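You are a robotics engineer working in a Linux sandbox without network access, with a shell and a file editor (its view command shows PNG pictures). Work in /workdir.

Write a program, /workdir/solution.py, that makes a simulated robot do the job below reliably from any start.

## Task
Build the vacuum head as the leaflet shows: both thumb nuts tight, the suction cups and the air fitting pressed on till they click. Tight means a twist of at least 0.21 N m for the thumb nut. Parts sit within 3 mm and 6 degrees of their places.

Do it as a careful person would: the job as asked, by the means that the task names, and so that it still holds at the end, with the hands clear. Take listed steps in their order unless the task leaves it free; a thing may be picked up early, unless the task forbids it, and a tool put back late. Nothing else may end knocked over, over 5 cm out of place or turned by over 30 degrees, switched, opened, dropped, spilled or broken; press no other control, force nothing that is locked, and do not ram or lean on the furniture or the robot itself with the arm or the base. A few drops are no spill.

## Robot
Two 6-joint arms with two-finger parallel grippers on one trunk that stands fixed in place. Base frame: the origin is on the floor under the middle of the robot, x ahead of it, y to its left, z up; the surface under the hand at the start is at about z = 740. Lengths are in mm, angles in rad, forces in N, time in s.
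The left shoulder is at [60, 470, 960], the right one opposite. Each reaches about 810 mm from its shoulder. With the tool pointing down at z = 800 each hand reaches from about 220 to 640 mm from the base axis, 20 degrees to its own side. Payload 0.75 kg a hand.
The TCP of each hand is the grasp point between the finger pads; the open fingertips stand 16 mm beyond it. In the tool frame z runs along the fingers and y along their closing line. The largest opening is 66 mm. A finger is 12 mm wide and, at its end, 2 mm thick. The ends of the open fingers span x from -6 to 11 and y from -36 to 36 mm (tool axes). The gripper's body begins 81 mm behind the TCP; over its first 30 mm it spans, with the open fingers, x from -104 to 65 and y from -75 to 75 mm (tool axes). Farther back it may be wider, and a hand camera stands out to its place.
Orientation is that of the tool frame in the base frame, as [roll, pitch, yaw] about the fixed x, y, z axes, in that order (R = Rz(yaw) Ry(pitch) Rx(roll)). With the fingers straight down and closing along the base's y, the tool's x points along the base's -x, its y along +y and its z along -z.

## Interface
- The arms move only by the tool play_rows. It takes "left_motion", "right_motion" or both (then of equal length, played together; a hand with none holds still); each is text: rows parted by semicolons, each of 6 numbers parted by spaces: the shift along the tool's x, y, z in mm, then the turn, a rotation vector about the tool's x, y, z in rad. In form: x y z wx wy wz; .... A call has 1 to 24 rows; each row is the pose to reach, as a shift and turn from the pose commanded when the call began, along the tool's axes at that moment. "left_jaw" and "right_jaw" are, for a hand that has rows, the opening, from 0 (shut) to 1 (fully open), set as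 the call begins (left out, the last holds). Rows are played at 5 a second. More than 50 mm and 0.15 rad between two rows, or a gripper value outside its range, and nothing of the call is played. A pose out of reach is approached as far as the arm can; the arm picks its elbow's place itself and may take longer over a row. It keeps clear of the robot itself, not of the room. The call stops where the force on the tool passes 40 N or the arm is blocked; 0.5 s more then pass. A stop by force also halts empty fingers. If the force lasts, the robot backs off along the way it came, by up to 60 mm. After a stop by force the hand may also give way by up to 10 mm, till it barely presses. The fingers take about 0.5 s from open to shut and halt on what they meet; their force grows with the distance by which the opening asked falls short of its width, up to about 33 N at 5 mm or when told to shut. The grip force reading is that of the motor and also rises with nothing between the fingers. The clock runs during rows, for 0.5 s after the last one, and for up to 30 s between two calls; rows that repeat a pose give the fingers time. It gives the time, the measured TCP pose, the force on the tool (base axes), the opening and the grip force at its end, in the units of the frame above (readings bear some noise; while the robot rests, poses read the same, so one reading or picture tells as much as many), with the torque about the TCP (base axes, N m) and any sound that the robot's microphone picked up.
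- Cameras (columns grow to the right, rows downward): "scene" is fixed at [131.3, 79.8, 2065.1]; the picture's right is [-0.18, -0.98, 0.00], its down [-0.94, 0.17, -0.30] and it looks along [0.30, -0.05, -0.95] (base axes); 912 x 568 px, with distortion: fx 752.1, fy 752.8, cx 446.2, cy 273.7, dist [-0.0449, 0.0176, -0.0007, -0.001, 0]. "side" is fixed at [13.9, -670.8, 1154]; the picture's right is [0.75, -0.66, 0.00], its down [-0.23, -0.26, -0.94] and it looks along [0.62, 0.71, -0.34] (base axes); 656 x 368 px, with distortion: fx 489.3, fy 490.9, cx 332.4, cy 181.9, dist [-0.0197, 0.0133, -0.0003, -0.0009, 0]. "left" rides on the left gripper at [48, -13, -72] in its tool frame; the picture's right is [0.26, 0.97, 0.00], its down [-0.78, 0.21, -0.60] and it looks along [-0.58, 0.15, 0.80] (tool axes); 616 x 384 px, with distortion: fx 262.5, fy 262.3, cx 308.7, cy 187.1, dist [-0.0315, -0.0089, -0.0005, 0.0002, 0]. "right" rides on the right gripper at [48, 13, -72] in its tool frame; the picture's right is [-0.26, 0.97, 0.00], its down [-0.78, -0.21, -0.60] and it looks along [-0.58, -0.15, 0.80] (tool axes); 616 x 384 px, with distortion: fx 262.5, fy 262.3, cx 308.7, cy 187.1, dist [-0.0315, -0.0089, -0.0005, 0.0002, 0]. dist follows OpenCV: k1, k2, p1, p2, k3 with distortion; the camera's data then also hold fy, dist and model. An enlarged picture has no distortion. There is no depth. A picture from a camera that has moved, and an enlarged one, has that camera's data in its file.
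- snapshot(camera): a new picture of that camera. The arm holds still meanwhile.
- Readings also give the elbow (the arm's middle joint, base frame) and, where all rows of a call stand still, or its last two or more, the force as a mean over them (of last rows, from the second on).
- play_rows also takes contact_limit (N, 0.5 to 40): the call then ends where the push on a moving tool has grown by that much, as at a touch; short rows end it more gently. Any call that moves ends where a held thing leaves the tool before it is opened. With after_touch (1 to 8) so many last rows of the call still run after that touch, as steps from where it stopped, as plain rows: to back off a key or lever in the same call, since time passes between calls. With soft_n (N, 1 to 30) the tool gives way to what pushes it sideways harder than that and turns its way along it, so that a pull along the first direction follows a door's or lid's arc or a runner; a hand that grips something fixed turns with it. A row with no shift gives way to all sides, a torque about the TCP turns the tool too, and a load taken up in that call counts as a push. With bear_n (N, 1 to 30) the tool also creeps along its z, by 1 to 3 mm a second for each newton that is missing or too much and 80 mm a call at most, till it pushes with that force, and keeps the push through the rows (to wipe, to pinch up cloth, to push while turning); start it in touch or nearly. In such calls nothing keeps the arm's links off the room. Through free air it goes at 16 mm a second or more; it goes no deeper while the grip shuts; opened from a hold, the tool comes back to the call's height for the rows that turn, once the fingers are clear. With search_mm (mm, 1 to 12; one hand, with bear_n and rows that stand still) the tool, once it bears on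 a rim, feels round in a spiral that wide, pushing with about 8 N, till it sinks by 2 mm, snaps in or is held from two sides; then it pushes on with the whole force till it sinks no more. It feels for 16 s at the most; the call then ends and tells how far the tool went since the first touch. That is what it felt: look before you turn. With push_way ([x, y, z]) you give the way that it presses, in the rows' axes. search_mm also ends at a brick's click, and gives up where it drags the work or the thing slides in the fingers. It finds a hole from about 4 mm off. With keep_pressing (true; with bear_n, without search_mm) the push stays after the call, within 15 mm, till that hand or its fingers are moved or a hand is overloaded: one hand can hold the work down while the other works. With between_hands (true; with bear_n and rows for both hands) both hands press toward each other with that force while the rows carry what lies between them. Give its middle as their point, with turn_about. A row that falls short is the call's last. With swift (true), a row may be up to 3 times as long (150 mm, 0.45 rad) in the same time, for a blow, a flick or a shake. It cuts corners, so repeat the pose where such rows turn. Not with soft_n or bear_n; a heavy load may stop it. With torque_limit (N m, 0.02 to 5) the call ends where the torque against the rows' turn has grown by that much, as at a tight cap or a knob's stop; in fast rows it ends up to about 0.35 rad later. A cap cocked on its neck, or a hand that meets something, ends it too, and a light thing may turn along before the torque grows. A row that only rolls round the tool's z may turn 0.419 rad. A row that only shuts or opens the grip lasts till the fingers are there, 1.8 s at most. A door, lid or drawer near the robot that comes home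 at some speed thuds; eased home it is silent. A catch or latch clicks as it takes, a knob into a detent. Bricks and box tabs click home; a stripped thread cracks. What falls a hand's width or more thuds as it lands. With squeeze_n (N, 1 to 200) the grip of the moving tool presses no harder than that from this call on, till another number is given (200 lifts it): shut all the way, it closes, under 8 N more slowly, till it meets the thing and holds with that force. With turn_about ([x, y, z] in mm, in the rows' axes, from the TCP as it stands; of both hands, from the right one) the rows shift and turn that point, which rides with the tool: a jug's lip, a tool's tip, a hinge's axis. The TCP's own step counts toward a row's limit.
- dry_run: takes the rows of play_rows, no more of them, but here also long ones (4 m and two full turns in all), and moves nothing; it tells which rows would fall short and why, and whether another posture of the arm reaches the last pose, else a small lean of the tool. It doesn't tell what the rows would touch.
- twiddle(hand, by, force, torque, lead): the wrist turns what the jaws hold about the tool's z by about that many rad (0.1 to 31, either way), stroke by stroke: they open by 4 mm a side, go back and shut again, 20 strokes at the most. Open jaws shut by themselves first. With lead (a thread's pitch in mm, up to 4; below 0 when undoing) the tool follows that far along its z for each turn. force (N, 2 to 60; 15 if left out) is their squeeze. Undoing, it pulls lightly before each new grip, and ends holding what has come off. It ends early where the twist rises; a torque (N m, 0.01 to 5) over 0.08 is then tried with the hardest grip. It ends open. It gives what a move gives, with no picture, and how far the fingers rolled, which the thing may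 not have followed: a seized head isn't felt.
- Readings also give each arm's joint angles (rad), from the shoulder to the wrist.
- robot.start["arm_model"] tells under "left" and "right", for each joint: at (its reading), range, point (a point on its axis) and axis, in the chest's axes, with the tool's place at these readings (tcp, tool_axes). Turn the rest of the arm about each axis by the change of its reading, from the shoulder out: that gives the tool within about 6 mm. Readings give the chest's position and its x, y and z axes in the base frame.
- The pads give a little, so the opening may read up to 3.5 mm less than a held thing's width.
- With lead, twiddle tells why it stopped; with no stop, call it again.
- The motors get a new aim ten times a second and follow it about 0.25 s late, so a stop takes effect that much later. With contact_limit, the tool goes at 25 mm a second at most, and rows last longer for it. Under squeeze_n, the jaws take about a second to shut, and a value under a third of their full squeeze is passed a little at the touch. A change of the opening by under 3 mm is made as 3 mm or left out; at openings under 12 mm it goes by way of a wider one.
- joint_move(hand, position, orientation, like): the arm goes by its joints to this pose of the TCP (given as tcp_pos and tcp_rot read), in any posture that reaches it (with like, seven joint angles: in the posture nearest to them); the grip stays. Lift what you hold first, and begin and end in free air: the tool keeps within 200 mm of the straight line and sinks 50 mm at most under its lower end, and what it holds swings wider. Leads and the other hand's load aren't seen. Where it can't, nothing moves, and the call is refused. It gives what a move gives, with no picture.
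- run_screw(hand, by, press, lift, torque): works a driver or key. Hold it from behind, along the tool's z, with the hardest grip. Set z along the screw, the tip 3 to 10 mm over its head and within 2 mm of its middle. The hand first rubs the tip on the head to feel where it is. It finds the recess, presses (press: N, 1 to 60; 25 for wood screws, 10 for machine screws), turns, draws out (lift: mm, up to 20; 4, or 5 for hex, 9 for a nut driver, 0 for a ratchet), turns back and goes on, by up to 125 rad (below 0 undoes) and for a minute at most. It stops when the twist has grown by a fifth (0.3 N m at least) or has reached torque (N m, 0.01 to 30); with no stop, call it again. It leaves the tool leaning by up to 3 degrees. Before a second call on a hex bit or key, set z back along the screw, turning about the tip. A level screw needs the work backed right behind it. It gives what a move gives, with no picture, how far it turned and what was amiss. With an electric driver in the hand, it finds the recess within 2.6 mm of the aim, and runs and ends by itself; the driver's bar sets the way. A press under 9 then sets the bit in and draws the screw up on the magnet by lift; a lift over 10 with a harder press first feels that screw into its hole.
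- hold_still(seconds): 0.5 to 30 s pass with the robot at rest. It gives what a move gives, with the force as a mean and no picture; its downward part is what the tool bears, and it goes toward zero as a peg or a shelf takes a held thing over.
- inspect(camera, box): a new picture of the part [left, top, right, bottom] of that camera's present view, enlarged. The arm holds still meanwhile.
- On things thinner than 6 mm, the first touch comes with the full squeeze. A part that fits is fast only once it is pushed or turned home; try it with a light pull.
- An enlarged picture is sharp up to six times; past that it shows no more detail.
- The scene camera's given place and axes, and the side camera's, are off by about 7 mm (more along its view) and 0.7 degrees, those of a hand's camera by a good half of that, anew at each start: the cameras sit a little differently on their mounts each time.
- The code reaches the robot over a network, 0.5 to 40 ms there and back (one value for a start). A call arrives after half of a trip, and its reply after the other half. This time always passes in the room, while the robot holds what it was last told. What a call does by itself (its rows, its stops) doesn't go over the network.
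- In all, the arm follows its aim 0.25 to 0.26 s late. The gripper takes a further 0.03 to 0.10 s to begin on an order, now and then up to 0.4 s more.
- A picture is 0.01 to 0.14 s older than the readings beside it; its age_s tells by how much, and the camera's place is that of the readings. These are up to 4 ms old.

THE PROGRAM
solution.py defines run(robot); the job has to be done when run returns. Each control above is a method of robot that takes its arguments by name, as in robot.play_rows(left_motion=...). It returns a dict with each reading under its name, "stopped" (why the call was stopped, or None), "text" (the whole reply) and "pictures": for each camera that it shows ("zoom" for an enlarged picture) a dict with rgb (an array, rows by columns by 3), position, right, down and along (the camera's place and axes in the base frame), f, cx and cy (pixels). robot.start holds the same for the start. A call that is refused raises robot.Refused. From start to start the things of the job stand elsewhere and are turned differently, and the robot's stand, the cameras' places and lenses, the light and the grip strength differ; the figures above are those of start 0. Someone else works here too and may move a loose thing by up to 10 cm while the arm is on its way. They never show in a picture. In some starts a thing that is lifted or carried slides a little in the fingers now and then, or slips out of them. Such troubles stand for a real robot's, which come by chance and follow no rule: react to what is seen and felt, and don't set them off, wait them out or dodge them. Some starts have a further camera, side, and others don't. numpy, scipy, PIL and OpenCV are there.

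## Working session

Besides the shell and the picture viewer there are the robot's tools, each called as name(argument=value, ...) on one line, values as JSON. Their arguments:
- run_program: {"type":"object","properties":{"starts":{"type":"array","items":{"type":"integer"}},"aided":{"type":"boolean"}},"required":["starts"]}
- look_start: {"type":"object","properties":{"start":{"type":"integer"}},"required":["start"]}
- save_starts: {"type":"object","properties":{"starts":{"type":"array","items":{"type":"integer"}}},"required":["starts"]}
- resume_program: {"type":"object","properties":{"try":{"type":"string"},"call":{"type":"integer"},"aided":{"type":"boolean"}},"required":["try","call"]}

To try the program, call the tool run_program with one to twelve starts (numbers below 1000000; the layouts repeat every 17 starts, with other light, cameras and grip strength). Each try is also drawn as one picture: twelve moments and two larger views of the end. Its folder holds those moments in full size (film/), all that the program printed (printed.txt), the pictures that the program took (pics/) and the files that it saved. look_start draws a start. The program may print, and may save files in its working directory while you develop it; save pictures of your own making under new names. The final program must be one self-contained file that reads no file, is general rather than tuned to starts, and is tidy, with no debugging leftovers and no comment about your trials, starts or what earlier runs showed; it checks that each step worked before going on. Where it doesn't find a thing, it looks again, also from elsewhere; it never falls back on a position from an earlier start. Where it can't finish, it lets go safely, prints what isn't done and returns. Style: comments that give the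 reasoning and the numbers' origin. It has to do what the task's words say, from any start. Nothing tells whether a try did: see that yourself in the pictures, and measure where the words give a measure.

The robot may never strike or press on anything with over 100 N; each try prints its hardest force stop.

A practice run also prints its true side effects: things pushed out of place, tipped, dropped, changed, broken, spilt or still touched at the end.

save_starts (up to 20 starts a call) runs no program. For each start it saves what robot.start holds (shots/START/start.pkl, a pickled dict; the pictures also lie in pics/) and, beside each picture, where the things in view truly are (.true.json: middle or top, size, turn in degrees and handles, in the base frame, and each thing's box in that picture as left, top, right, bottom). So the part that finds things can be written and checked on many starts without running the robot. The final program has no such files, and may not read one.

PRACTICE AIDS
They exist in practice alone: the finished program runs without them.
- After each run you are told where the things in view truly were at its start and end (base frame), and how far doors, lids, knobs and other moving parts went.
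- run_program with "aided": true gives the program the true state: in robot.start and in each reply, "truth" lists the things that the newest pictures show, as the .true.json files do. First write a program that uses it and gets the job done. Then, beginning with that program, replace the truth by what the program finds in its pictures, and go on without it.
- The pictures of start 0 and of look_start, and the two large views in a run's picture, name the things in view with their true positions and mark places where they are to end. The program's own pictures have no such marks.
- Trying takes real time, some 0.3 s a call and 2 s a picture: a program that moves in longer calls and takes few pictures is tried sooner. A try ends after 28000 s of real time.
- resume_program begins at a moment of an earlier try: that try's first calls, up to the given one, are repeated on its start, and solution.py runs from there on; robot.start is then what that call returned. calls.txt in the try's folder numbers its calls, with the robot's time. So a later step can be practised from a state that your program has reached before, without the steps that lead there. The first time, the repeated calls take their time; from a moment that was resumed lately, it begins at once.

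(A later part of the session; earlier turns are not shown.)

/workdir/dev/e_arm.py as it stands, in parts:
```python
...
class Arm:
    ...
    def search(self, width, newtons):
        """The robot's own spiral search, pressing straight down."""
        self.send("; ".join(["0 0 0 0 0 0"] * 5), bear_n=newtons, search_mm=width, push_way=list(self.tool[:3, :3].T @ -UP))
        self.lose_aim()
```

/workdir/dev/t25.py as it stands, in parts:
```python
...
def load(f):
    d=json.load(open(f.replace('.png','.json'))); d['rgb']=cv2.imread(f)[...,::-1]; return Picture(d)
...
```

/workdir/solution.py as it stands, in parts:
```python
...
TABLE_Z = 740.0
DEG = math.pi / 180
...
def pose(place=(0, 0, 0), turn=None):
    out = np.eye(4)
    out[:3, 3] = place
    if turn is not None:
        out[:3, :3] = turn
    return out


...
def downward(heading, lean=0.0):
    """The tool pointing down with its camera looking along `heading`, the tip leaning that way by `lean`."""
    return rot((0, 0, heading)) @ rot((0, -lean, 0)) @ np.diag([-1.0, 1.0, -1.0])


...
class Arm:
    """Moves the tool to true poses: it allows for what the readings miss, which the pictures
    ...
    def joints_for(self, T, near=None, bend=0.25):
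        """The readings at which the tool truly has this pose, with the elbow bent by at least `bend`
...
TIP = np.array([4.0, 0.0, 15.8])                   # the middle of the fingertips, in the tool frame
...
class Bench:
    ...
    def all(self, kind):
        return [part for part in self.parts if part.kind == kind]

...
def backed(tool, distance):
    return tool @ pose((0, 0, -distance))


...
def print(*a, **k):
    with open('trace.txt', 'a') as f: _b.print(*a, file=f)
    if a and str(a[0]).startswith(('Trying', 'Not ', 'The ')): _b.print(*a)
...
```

```bash
cd /workdir/runs/030_start109; python3 -c "
import cv2,numpy as np,pickle
ims=[]
for n in (155,156,157,161):
    d=pickle.load(open('L%03d.pkl'%n,'rb')); im=d['rgb'][...,::-1]; ims.append(cv2.resize(im,(770,480)))
cv2.imwrite('/workdir/m1.png',np.vstack([np.hstack(ims[:2]),np.hstack(ims[2:])]))"; tail -5 calls.txt; grep -n "" calls.txt | awk -F'[ :]+' 'NR>1' | grep -E " 10(3[5-9]|4[0-9])\." | cut -c1-200 | head -30
```

```text
1097 1348.2 s play_rows
1098 1349.2 s play_rows
1099 1349.2 s snapshot
1100 1352.7 s play_rows
1101 1353.6 s play_rows
919:919 1035.8 s play_rows
920:920 1035.8 s snapshot
921:921 1036.0 s inspect
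922:922 1038.8 s play_rows
923:923 1040.0 s play_rows
924:924 1040.0 s snapshot
925:925 1042.0 s play_rows
926:926 1042.0 s snapshot
927:927 1043.2 s play_rows
928:928 1044.8 s play_rows
929:929 1046.7 s play_rows
930:930 1048.0 s play_rows
```

View /workdir/m1.png

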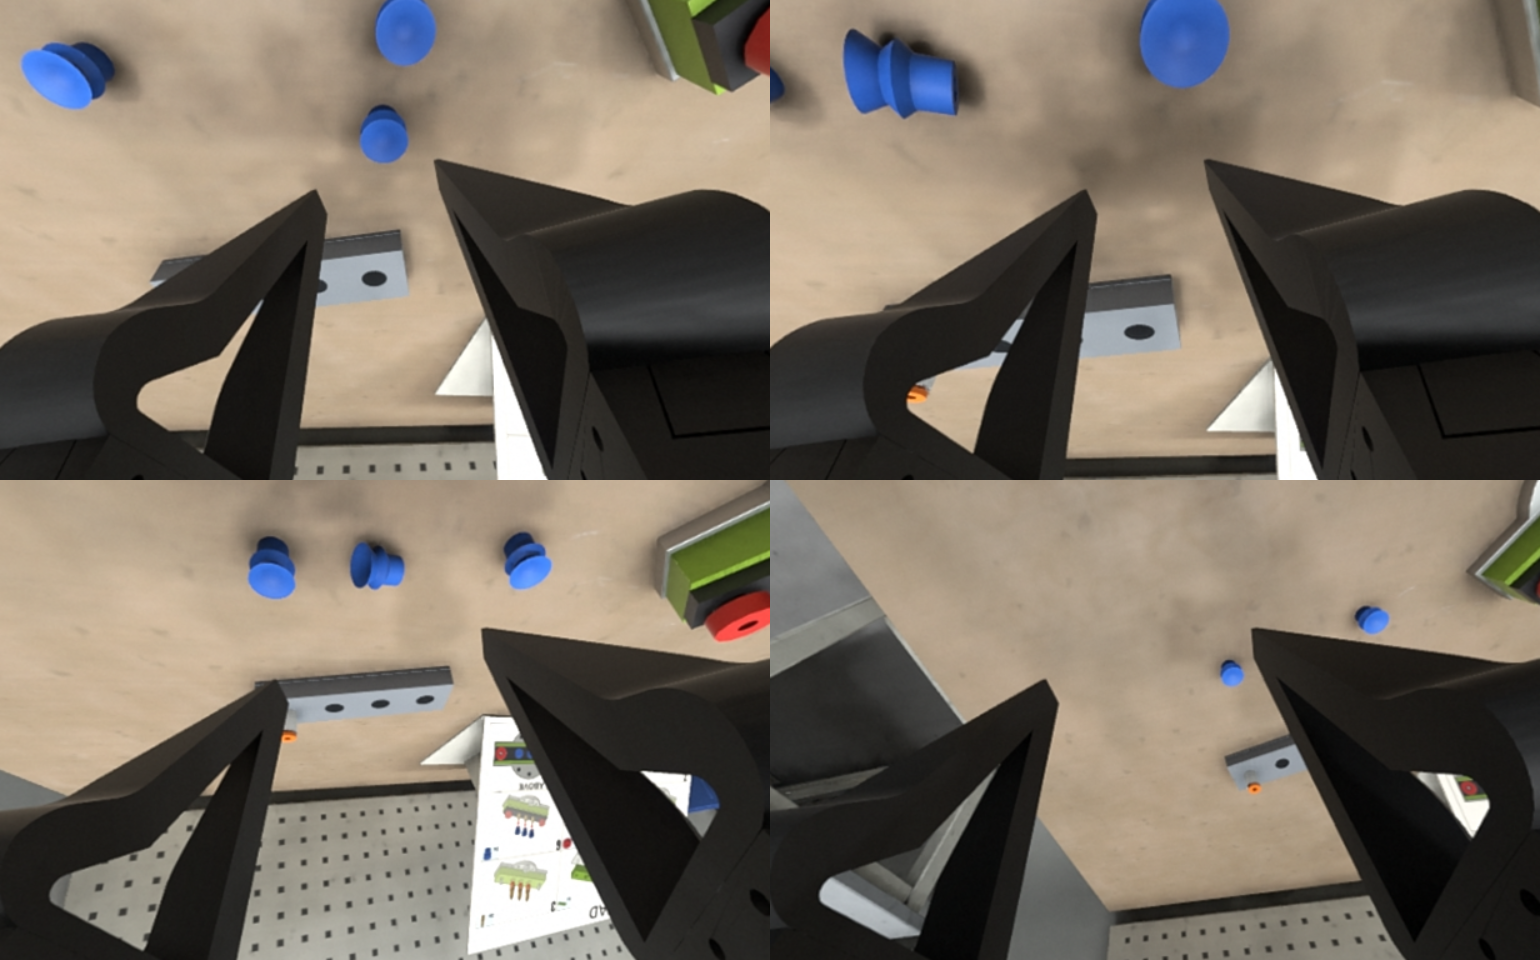

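```bash
cd /workdir; cat dev/t21.py; cat dev/replay.py; cat dev/ed.py; cp -r dev bak/dev_030 2>/dev/null; cat > dev/t29.py <<'E'
import sys; sys.path.insert(0,'/workdir'); sys.path.insert(0,'/workdir/dev')
import pickle, numpy as np, math
from solution import *
class R: start=pickle.load(open('/workdir/shots/0/start.pkl','rb'))
arm=Arm(R,'right'); print(arm.limits, arm.shoulder)
for sp in (330,380,430,480,540):
  for lean in (-36,40,56):
    place=arm.shoulder[:2]+sp*np.array([math.cos(.6),math.sin(.6)])
    s=''
    for h in range(-180,180,15):
        turn=downward(.6+h*DEG,lean*DEG); T=pose(np.r_[place,TABLE_Z+6]-turn@TIP,turn)
        ok=[all(arm.joints_for(X,bend=b) is not None for X in (T,backed(T,50))) for b in (.5,.25)]
        s+='#' if ok[0] else '+' if ok[1] else '.'
    print(sp,'%3d'%lean,s[:12],s[12:])
E
python3 dev/t29.py
```

```text
import pickle,sys,json,glob
exec(''.join(open('/workdir/dev/'+f).read() for f in 'a_geom.py b_shapes.py c_fit.py d_find.py e_arm.py f_bench.py g_hand.py h_site.py i_fit.py j_job.py'.split()))
np.set_printoptions(precision=2,suppress=True,linewidth=200)
class R: pass
def job(s):
    r=R(); r.start=pickle.load(open(f'/workdir/shots/{s}/start.pkl','rb')); return Job(r)
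if __name__=='__main__':
    j=job(16); A=j.left.arm
    print(A.limits, A.points, A.home_pose)
    p=Part('keeper',flat_pose(670,207,740,-98*DEG))
    radial=bearing(A,p.place); heading=radial+wrap(yaw_of(p.pose)+math.pi/2-radial,math.pi); ahead=rot((0,0,heading))[:,0]
    for lean in range(20,70,5):
        turn=downward(heading,lean*DEG); T=pose(p.place+ahead*35+UP*6-turn@TIP,turn)
        print(lean, norm(apply(T,(0,0,-200))-A.shoulder), A.joints_for(T,bend=0.1), A.joints_for(backed(T,50),bend=.1))
    for s in range(37):
        for f in glob.glob(f'/workdir/shots/{s}/pics/*.true.json'):
            for x in json.load(open(f))['things']:
                if x['name'][:4] not in('flan','guid','keep','air ','bras','suct','thum','plun'): print(s,x)
# replay.py RUN n... : rerun saved looks with the present code
import sys,glob,time,types; sys.path.insert(0,'/workdir/dev')
from vu import *; G=lib('a_geom','b_shapes','c_fit','d_find','e_arm','f_bench'); globals().update(G)
np.set_printoptions(precision=2,suppress=True,linewidth=200)
class FA:
    def doubt(s): return s._d
    def correct(s,T): s.tool=T
    def listen(s,r): pass
def setup(fn):
    d=pickle.load(open(fn,'rb')); K=d['K']; pre=d['pre']
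    data=dict(rgb=d['rgb'],f=K[0,0],fy=K[1,1],cx=K[0,2],cy=K[1,2],right=[1,0,0],down=[0,1,0],along=[0,0,1],position=[0,0,0])
    rob=types.SimpleNamespace(snapshot=lambda camera:{'pictures':{camera:data}},inspect=lambda **k:{'pictures':{'zoom':data}})
    A,O=FA(),FA(); A.side=d['side']; A.tool=O.tool=pre['tool']; O.tool=pose((0,0,2000)); A._d=pre['doubt']; A.seen_at=pre['seen_at']; A.mount=d['mount']; A.width=d['width']; A.held=None
    B=Bench.__new__(Bench); B.robot=rob; B.hands={a:Thing('hand',a.tool) for a in (A,O)}; B.anchored=pre['anchored']; B.overhead=Thing('c',np.eye(4)); B.parts=[Part(k) for k,*_ in pre['parts']]
    for p,(k,off,sig,b) in zip(B.parts,pre['parts']):
        p.offset,p.sigma=off,SEATED if np.allclose(sig,SEATED) else sig; p.base=None if b is None else B.hands[A] if b=='hand' else B.hands[O] if b=='other' else B.parts[b]
        p.astray = b is None and abs(off[0,3])<1
        if b=='hand': A.held=p
    B.update(); return B,A,pre
def rundir(run): return sorted(glob.glob('/workdir/runs/*'))[-1] if run=='-' else glob.glob('/workdir/runs/'+run+'*')[0]
if __name__=='__main__':
    ims=[]
    for n in sys.argv[2:]:
        run,n=n.split(':') if ':' in n else (sys.argv[1],n)
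        B,A,pre=setup(f'{rundir(run)}/L{int(n):03d}.pkl'); t=time.time(); r=B.look(A,pre['close']); d=difference(A.tool,pre['tool'])
        print(n,r,'%.1fs'%(time.time()-t),d[:3],d[3:]/DEG,' '.join('%s%.2f/%d'%(p.kind[:2],p.support,p.matched) for p in B.parts if p.expected>10),A.held and (A.held.offset[:3,3],A.held.offset[:2,2]/DEG))
        ims.append(overlay(B.view.picture,B.view.edges,1))
    mont(ims,2 if len(ims)<5 else 3)
def sub(fn, old, new, count=1):
    s=open(fn).read()
    assert s.count(old)>=1, (fn, old[:60])
    if count==1: assert s.count(old)==1, (fn, 'multi', old[:60])
    open(fn,'w').write(s.replace(old,new))
def between(fn, a, b, new):
    s=open(fn).read(); i=s.index(a); j=s.index(b,i) if b else len(s)
    open(fn,'w').write(s[:i]+new+s[j:])
```

```bash
cd /workdir; cat trace.txt; rm trace.txt; cat dev/vu.py
```

```text
[[-3.05  3.05]
 [-1.82  1.22]
 [ 0.03  3.11]
 [-3.05  3.05]
 [-1.83  2.2 ]
 [-3.05  3.05]] [  60. -470.  960.]
330 -36 ....######## #########...
330  40 ..#######... #...#######.
330  56 ..######.... #....######.
380 -36 ....######## #########...
380  40 .+#######... #...#######+
380  56 ...#####.... #....#####..
430 -36 ...######### +#########..
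430  40 ..#######... #...#######.
430  56 ....+####... #...####+...
480 -36 ...######... ....######..
480  40 ....######.. #..######...
480  56 ......###... #...###.....
540 -36 .######..... ......######
540  40 ......#####. #.#####.....
540  56 .......##... #...##......
import pickle,cv2,numpy as np
def load(run): return pickle.load(open(f'/workdir/runs/{run}/log.pkl','rb'))
def mont(ims,n,fn='/workdir/m1.png',w=None):
    if w: ims=[cv2.resize(i,(w,int(i.shape[0]*w/i.shape[1])),interpolation=cv2.INTER_AREA) for i in ims]
    H=max(i.shape[0] for i in ims); W=max(i.shape[1] for i in ims)
    out=np.zeros((H*((len(ims)+n-1)//n),W*n,3),np.uint8)
    for k,i in enumerate(ims): out[k//n*H:k//n*H+i.shape[0],k%n*W:k%n*W+i.shape[1]]=i
    cv2.imwrite(fn,out[...,::-1])
def overlay(pic,edges,s=2,crop=None):
    im=cv2.resize(np.clip(pic.rgb,0,255).astype(np.uint8),None,fx=s,fy=s,interpolation=cv2.INTER_CUBIC)
    if edges is not None:
        m=edges.misses()
        for p,t,e in zip(edges.pixels,edges.trust,m):
            c=(255,0,255) if t==0 else (0,255,0) if abs(e)<1 else (255,255,0)
            cv2.circle(im,tuple(np.round(((p+.5)*s-.5)*16).astype(int)),12,c,-1,cv2.LINE_AA,4)
    if crop: im=im[crop[1]*s:crop[3]*s,crop[0]*s:crop[2]*s]
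    return im
def lib(*names):
    src=''.join(open(f'/workdir/dev/{n}.py').read() for n in names)
    g={}; exec(compile(src,'lib','exec'),g); return g
import json
KIND={'flange plate':'flange','guide block':'block','keeper plate':'keeper','brass plunger':'plunger','suction cup':'cup','thumb nut':'nut','air fitting':'fitting','plunger holder':'holder'}
def truth(i):
    s=pickle.load(open(f'/workdir/shots/{i}/start.pkl','rb')); T={}
    for c in s['pictures']:
        for t in json.load(open(f'/workdir/shots/{i}/pics/000_{c}.true.json'))['things']:
            if t['name'] in KIND: T[(t['name'],tuple(t['centre']))]=(KIND[t['name']],t['centre'][0],t['centre'][1],t['foot_top_z'][0],np.radians(t['yaw']))
    return s,list(T.values())
CAL=[2,5,7,10,13,16,21,28]
def true_things(i,g):
    s,T=truth(i)
    if not any(t[0]=='holder' for t in T):
        pl=[t for t in T if t[0] in('plunger','fitting')]; T.append(('holder',np.mean([t[1] for t in pl]),np.mean([t[2] for t in pl]),740,pl[0][4]))
    return [g['Thing'](t[0],g['flat_pose'](*t[1:])) for t in T]

def plot(series,w=480,h=300,title=''):
    im=np.full((h,w,3),255,np.uint8); X=np.concatenate([np.asarray(s[0],float) for s in series]); Y=np.concatenate([np.asarray(s[1],float) for s in series])
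    x0,x1,y0,y1=X.min(),X.max()+1e-9,Y.min(),Y.max()+1e-9
    cols=[(200,0,0),(0,0,220),(0,150,0),(200,120,0),(150,0,150),(0,150,150)]
    for k,(x,y) in enumerate(series):
        P=np.c_[10+(np.asarray(x)-x0)/(x1-x0)*(w-20),h-10-(np.asarray(y)-y0)/(y1-y0)*(h-30)].astype(int)
        cv2.polylines(im,[P],False,cols[k%6],1,cv2.LINE_AA)
        for p in P: cv2.circle(im,tuple(map(int,p)),2,cols[k%6],-1)
    cv2.putText(im,'%s x %.1f..%.1f y %.1f..%.1f'%(title,x0,x1,y0,y1),(5,14),0,.45,(0,0,0),1,cv2.LINE_AA); cv2.rectangle(im,(0,0),(w-1,h-1),(0,0,0)); return im
```

```bash
cd /workdir; python3 - <<'E'
import glob,re
for f in sorted(glob.glob('runs/02[6-9]*/trace.txt')+glob.glob('runs/030*/trace.txt')):
    seq=[];idle=[];yaw=None
    for l in open(f):
        if l.startswith('== nut'): idle=[]
        m=re.match(r'   roll (\S+) (\w+) q6 (\S+) lag (\S+) twist (\S+) w (\S+)',l)
        if m and float(m[1])>4 and m[2]=='True': idle.append(float(m[5]))
        if m and m[1]=='0.04': seq.append((float(m[5]),float(m[6]),float(m[4]))); continue
        m=re.search(r'flange \[.*\] (\S+)$',l)
        if seq:
            print(f[5:17].ljust(13),'idle %.2f'%(sorted(idle)[len(idle)//2] if idle else -1),'w %.1f>%.1f'%(seq[0][1],seq[-1][1]),' '.join('%.2f'%s[0] for s in seq)); seq=[]
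E
```

```text
026_start11/  idle -1.00 w 24.9>24.9 0.23 0.26 0.28 0.31 0.34 0.33 0.31 0.37 0.38 0.36
026_start14/  idle -1.00 w 24.8>25.1 0.15 0.24 0.24 0.29 0.24 0.31 0.29 0.33 0.32 0.38 0.45
026_start14/  idle 0.06 w 24.8>25.1 0.21 0.29 0.27 0.32 0.38 0.35 0.38
026_start15/  idle -1.00 w 24.8>25.1 0.21 0.24 0.26 0.26 0.25 0.32 0.32 0.35 0.33 0.38 0.41
026_start15/  idle 0.08 w 24.8>24.8 0.20 0.21 0.22 0.21 0.23 0.27 0.26 0.31 0.35 0.33 0.40 0.38 0.42
026_start16/  idle 0.05 w 24.3>19.3 0.24 0.10 -0.15 -0.07 -0.08 -0.01 0.06 0.10 0.10 0.14 0.18
026_start16/  idle 0.05 w 0.0>0.0 0.05 0.05 0.06 0.03 0.01 0.05 -0.00 0.04 -0.01 0.03 0.02 0.03 0.04 0.06 0.04 0.03 0.02 0.03 0.01 0.02 0.06 0.06 0.03 0.02 0.02 0.03 0.04 0.05 -0.01
026_start16/  idle -1.00 w 24.8>25.0 0.25 0.34 0.34 0.43
026_start16/  idle 0.07 w 24.8>25.0 0.22 0.21 0.26 0.28 0.31 0.32 0.35 0.37 0.35 0.40
026_start18/  idle -1.00 w 24.9>24.9 0.19 0.22 0.16 0.23 0.26 0.36 0.31 0.36 0.34 0.41
026_start18/  idle 0.06 w 24.9>24.9 0.14 0.22 0.19 0.26 0.23 0.30 0.34 0.33 0.37 0.34 0.40
026_start19/  idle -1.00 w 24.8>25.1 0.24 0.21 0.28 0.26 0.35 0.22 0.31 0.34 0.27 0.40 0.47
026_start19/  idle 0.05 w 24.8>25.1 0.16 0.24 0.19 0.22 0.29 0.28 0.32 0.33 0.31 0.31 0.40 0.33 0.41
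026_start30/  idle -1.00 w 24.9>24.9 0.22 0.23 0.30 0.32 0.33 0.36 0.40 0.38
026_start30/  idle 0.07 w 24.9>24.9 0.25 0.22 0.27 0.27 0.33 0.34 0.32 0.29 0.34 0.29 0.37 0.39 0.39
026_start6/t  idle -1.00 w 25.0>25.0 0.17 0.22 0.21 0.31 0.23 0.31 0.37 0.42 0.36
026_start6/t  idle 0.07 w 25.0>25.0 0.24 0.19 0.26 0.26 0.26 0.30 0.30 0.34 0.35 0.45
026_start9/t  idle -1.00 w 24.9>24.9 0.13 0.18 0.24 0.23 0.24 0.29 0.29 0.34 0.30 0.34 0.36 0.44 0.41
026_start9/t  idle 0.07 w 24.9>24.9 0.21 0.21 0.20 0.29 0.34 0.37 0.37 0.46
027_start10/  idle 0.05 w 24.8>24.8 0.18 0.20 0.25 0.28 0.30 0.29 0.31 0.36 0.41
027_start10/  idle 0.06 w 25.1>24.8 0.19 0.26 0.28 0.27 0.32 0.40 0.40
027_start11/  idle 0.06 w 26.8>25.3 0.21 0.22 0.22 0.22 0.16 0.17 0.07 0.07 0.06 0.03
027_start11/  idle 0.06 w 26.2>26.4 0.36 0.42 0.43
027_start11/  idle 0.07 w 26.4>26.6 0.22 0.21 0.23 0.24 0.27 0.38 0.33 0.39 0.39 0.44
027_start14/  idle 0.06 w 26.4>26.4 0.24 0.18 0.22 0.24 0.31 0.29 0.33 0.43 0.42
027_start14/  idle 0.07 w 24.8>24.8 0.16 0.24 0.23 0.30 0.27 0.32 0.31 0.36 0.41 0.40
028_start40/  idle 0.06 w 25.2>25.2 0.19 0.27 0.34 0.30 0.38 0.37 0.39
028_start40/  idle 0.06 w 26.0>26.0 0.18 0.26 0.27 0.31 0.32 0.32 0.39 0.38
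028_start41/  idle 0.08 w 26.4>26.5 0.21 0.24 0.20 0.27 0.33 0.35 0.35 0.36 0.41 0.41
028_start41/  idle 0.07 w 25.9>25.9 0.22 0.19 0.21 0.25 0.31 0.32 0.31 0.38 0.40 0.50
028_start43/  idle 0.06 w 26.2>26.2 0.24 0.27 0.26 0.26 0.34 0.33 0.34 0.43
028_start43/  idle 0.08 w 25.2>25.2 0.07 0.20 0.23 0.23 0.25 0.28 0.20 0.30 0.25 0.34 0.35 0.36 0.43 0.44
029_start1/t  idle 0.07 w 26.8>26.8 0.19 0.21 0.26 0.27 0.24 0.33 0.32 0.34 0.38 0.39
029_start1/t  idle 0.04 w 26.4>26.4 0.23 0.26 0.30 0.28 0.28 0.29 0.30 0.37 0.37
029_start42/  idle 0.08 w 24.9>25.2 0.17 0.20 0.27 0.25 0.28 0.28 0.35 0.39 0.45
029_start42/  idle 0.08 w 26.7>26.7 0.12 0.18 0.22 0.27 0.26 0.37 0.33 0.41 0.40
030_start102  idle 0.08 w 24.9>25.1 0.20 0.19 0.29 0.25 0.31 0.34 0.34 0.35 0.41
030_start102  idle 0.07 w 26.4>26.4 0.17 0.24 0.25 0.28 0.33 0.35 0.43
030_start103  idle 0.04 w 26.6>26.7 0.21 0.21 0.23 0.27 0.31 0.31 0.28 0.33 0.40 0.47
030_start103  idle 0.07 w 25.6>25.6 0.26 0.26 0.30 0.30 0.34 0.37 0.40 0.44
030_start104  idle 0.08 w 25.0>25.0 0.23 0.15 0.25 0.31 0.37 0.36 0.44
030_start104  idle 0.06 w 25.0>25.0 0.18 0.16 0.19 0.20 0.33 0.34 0.33 0.33 0.35 0.44
030_start105  idle 0.08 w 24.8>25.2 0.25 0.15 0.25 0.23 0.33 0.35 0.34 0.38 0.34 0.33 0.44 0.37
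030_start105  idle 0.06 w 25.3>25.3 0.19 0.25 0.29 0.27 0.35 0.35 0.38
030_start106  idle 0.06 w 25.0>25.0 0.17 0.24 0.31 0.26 0.32 0.33 0.39 0.38
030_start106  idle 0.06 w 26.3>25.0 0.16 0.14 -0.01 0.06 0.13 0.18
030_start106  idle 0.06 w 26.8>26.8 0.37 0.34 0.38
030_start107  idle 0.05 w 25.3>25.3 0.20 0.22 0.27 0.29 0.33 0.33 0.39 0.42
030_start107  idle 0.07 w 26.0>26.0 0.10 0.21 0.24 0.28 0.29 0.35 0.35 0.41
030_start108  idle 0.07 w 25.2>25.2 0.20 0.27 0.23 0.27 0.27 0.35 0.35 0.42
030_start108  idle 0.08 w 25.7>25.0 0.05 0.14 0.06 0.16 0.23 0.21 0.24 0.30 0.32 0.33 0.39 0.37 0.39
030_start109  idle 0.06 w 26.4>26.4 0.21 0.25 0.25 0.30 0.33 0.40 0.37
030_start109  idle 0.08 w 26.1>24.8 0.20 0.04 0.05 0.12 0.30 0.24 0.33 0.31 0.37
030_start109  idle 0.08 w 27.1>25.1 0.37 0.32 0.20 0.35 0.26 0.32 0.21 0.19 0.08 0.11 0.10 0.10
030_start109  idle 0.08 w 26.7>25.1 0.37 0.36 0.36 0.33 0.30 0.33 0.30 0.25 0.21 0.23 0.15 0.18 0.16 0.07 0.17
030_start109  idle 0.08 w 26.4>26.7 0.23 0.38 0.40 0.38
030_start110  idle 0.07 w 25.0>25.0 0.20 0.26 0.24 0.30 0.33 0.35 0.41 0.39
030_start110  idle 0.06 w 26.2>25.0 0.13 0.09 0.06 -0.08 0.12 0.15 0.23 0.23 0.29 0.35 0.36 0.36 0.36 0.43
```

```bash
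cd /workdir/runs/030_start109; python3 -c "
import cv2,numpy as np,pickle
ims=[]
for n in (120,157):
    d=pickle.load(open('L%03d.pkl'%n,'rb')); im=d['rgb'][...,::-1]; print(im.shape,d['K'][0,0]); ims.append(cv2.resize(im,(770,480),interpolation=cv2.INTER_CUBIC))
cv2.imwrite('/workdir/m1.png',np.hstack(ims))"; ls /workdir/runs | head -80 | tr '\n' ' '
```

```text
(385, 616, 3) 488.9
(384, 616, 3) 262.5
002_start0 003_start10 004_start10 005_start1 006_start1 008_start10 008_start13 008_start16 008_start2 008_start21 008_start28 008_start5 008_start7 009_start1 010_start2 011_start2 012_start0 013_start0 014_start2 015_start0 016_start3 017_start3 018_start3 019_start3 020_start3 021_start3 022_start3 023_start3 024_start0 024_start4 024_start7 025_start10 025_start12 025_start16 025_start5 025_start6 025_start8 026_start10 026_start11 026_start14 026_start15 026_start16 026_start18 026_start19 026_start30 026_start6 026_start9 027_start10 027_start11 027_start14 028_start40 028_start41 028_start42 028_start43 029_start1 029_start42 030_start102 030_start103 030_start104 030_start105 030_start106 030_start107 030_start108 030_start109 030_start110 
```

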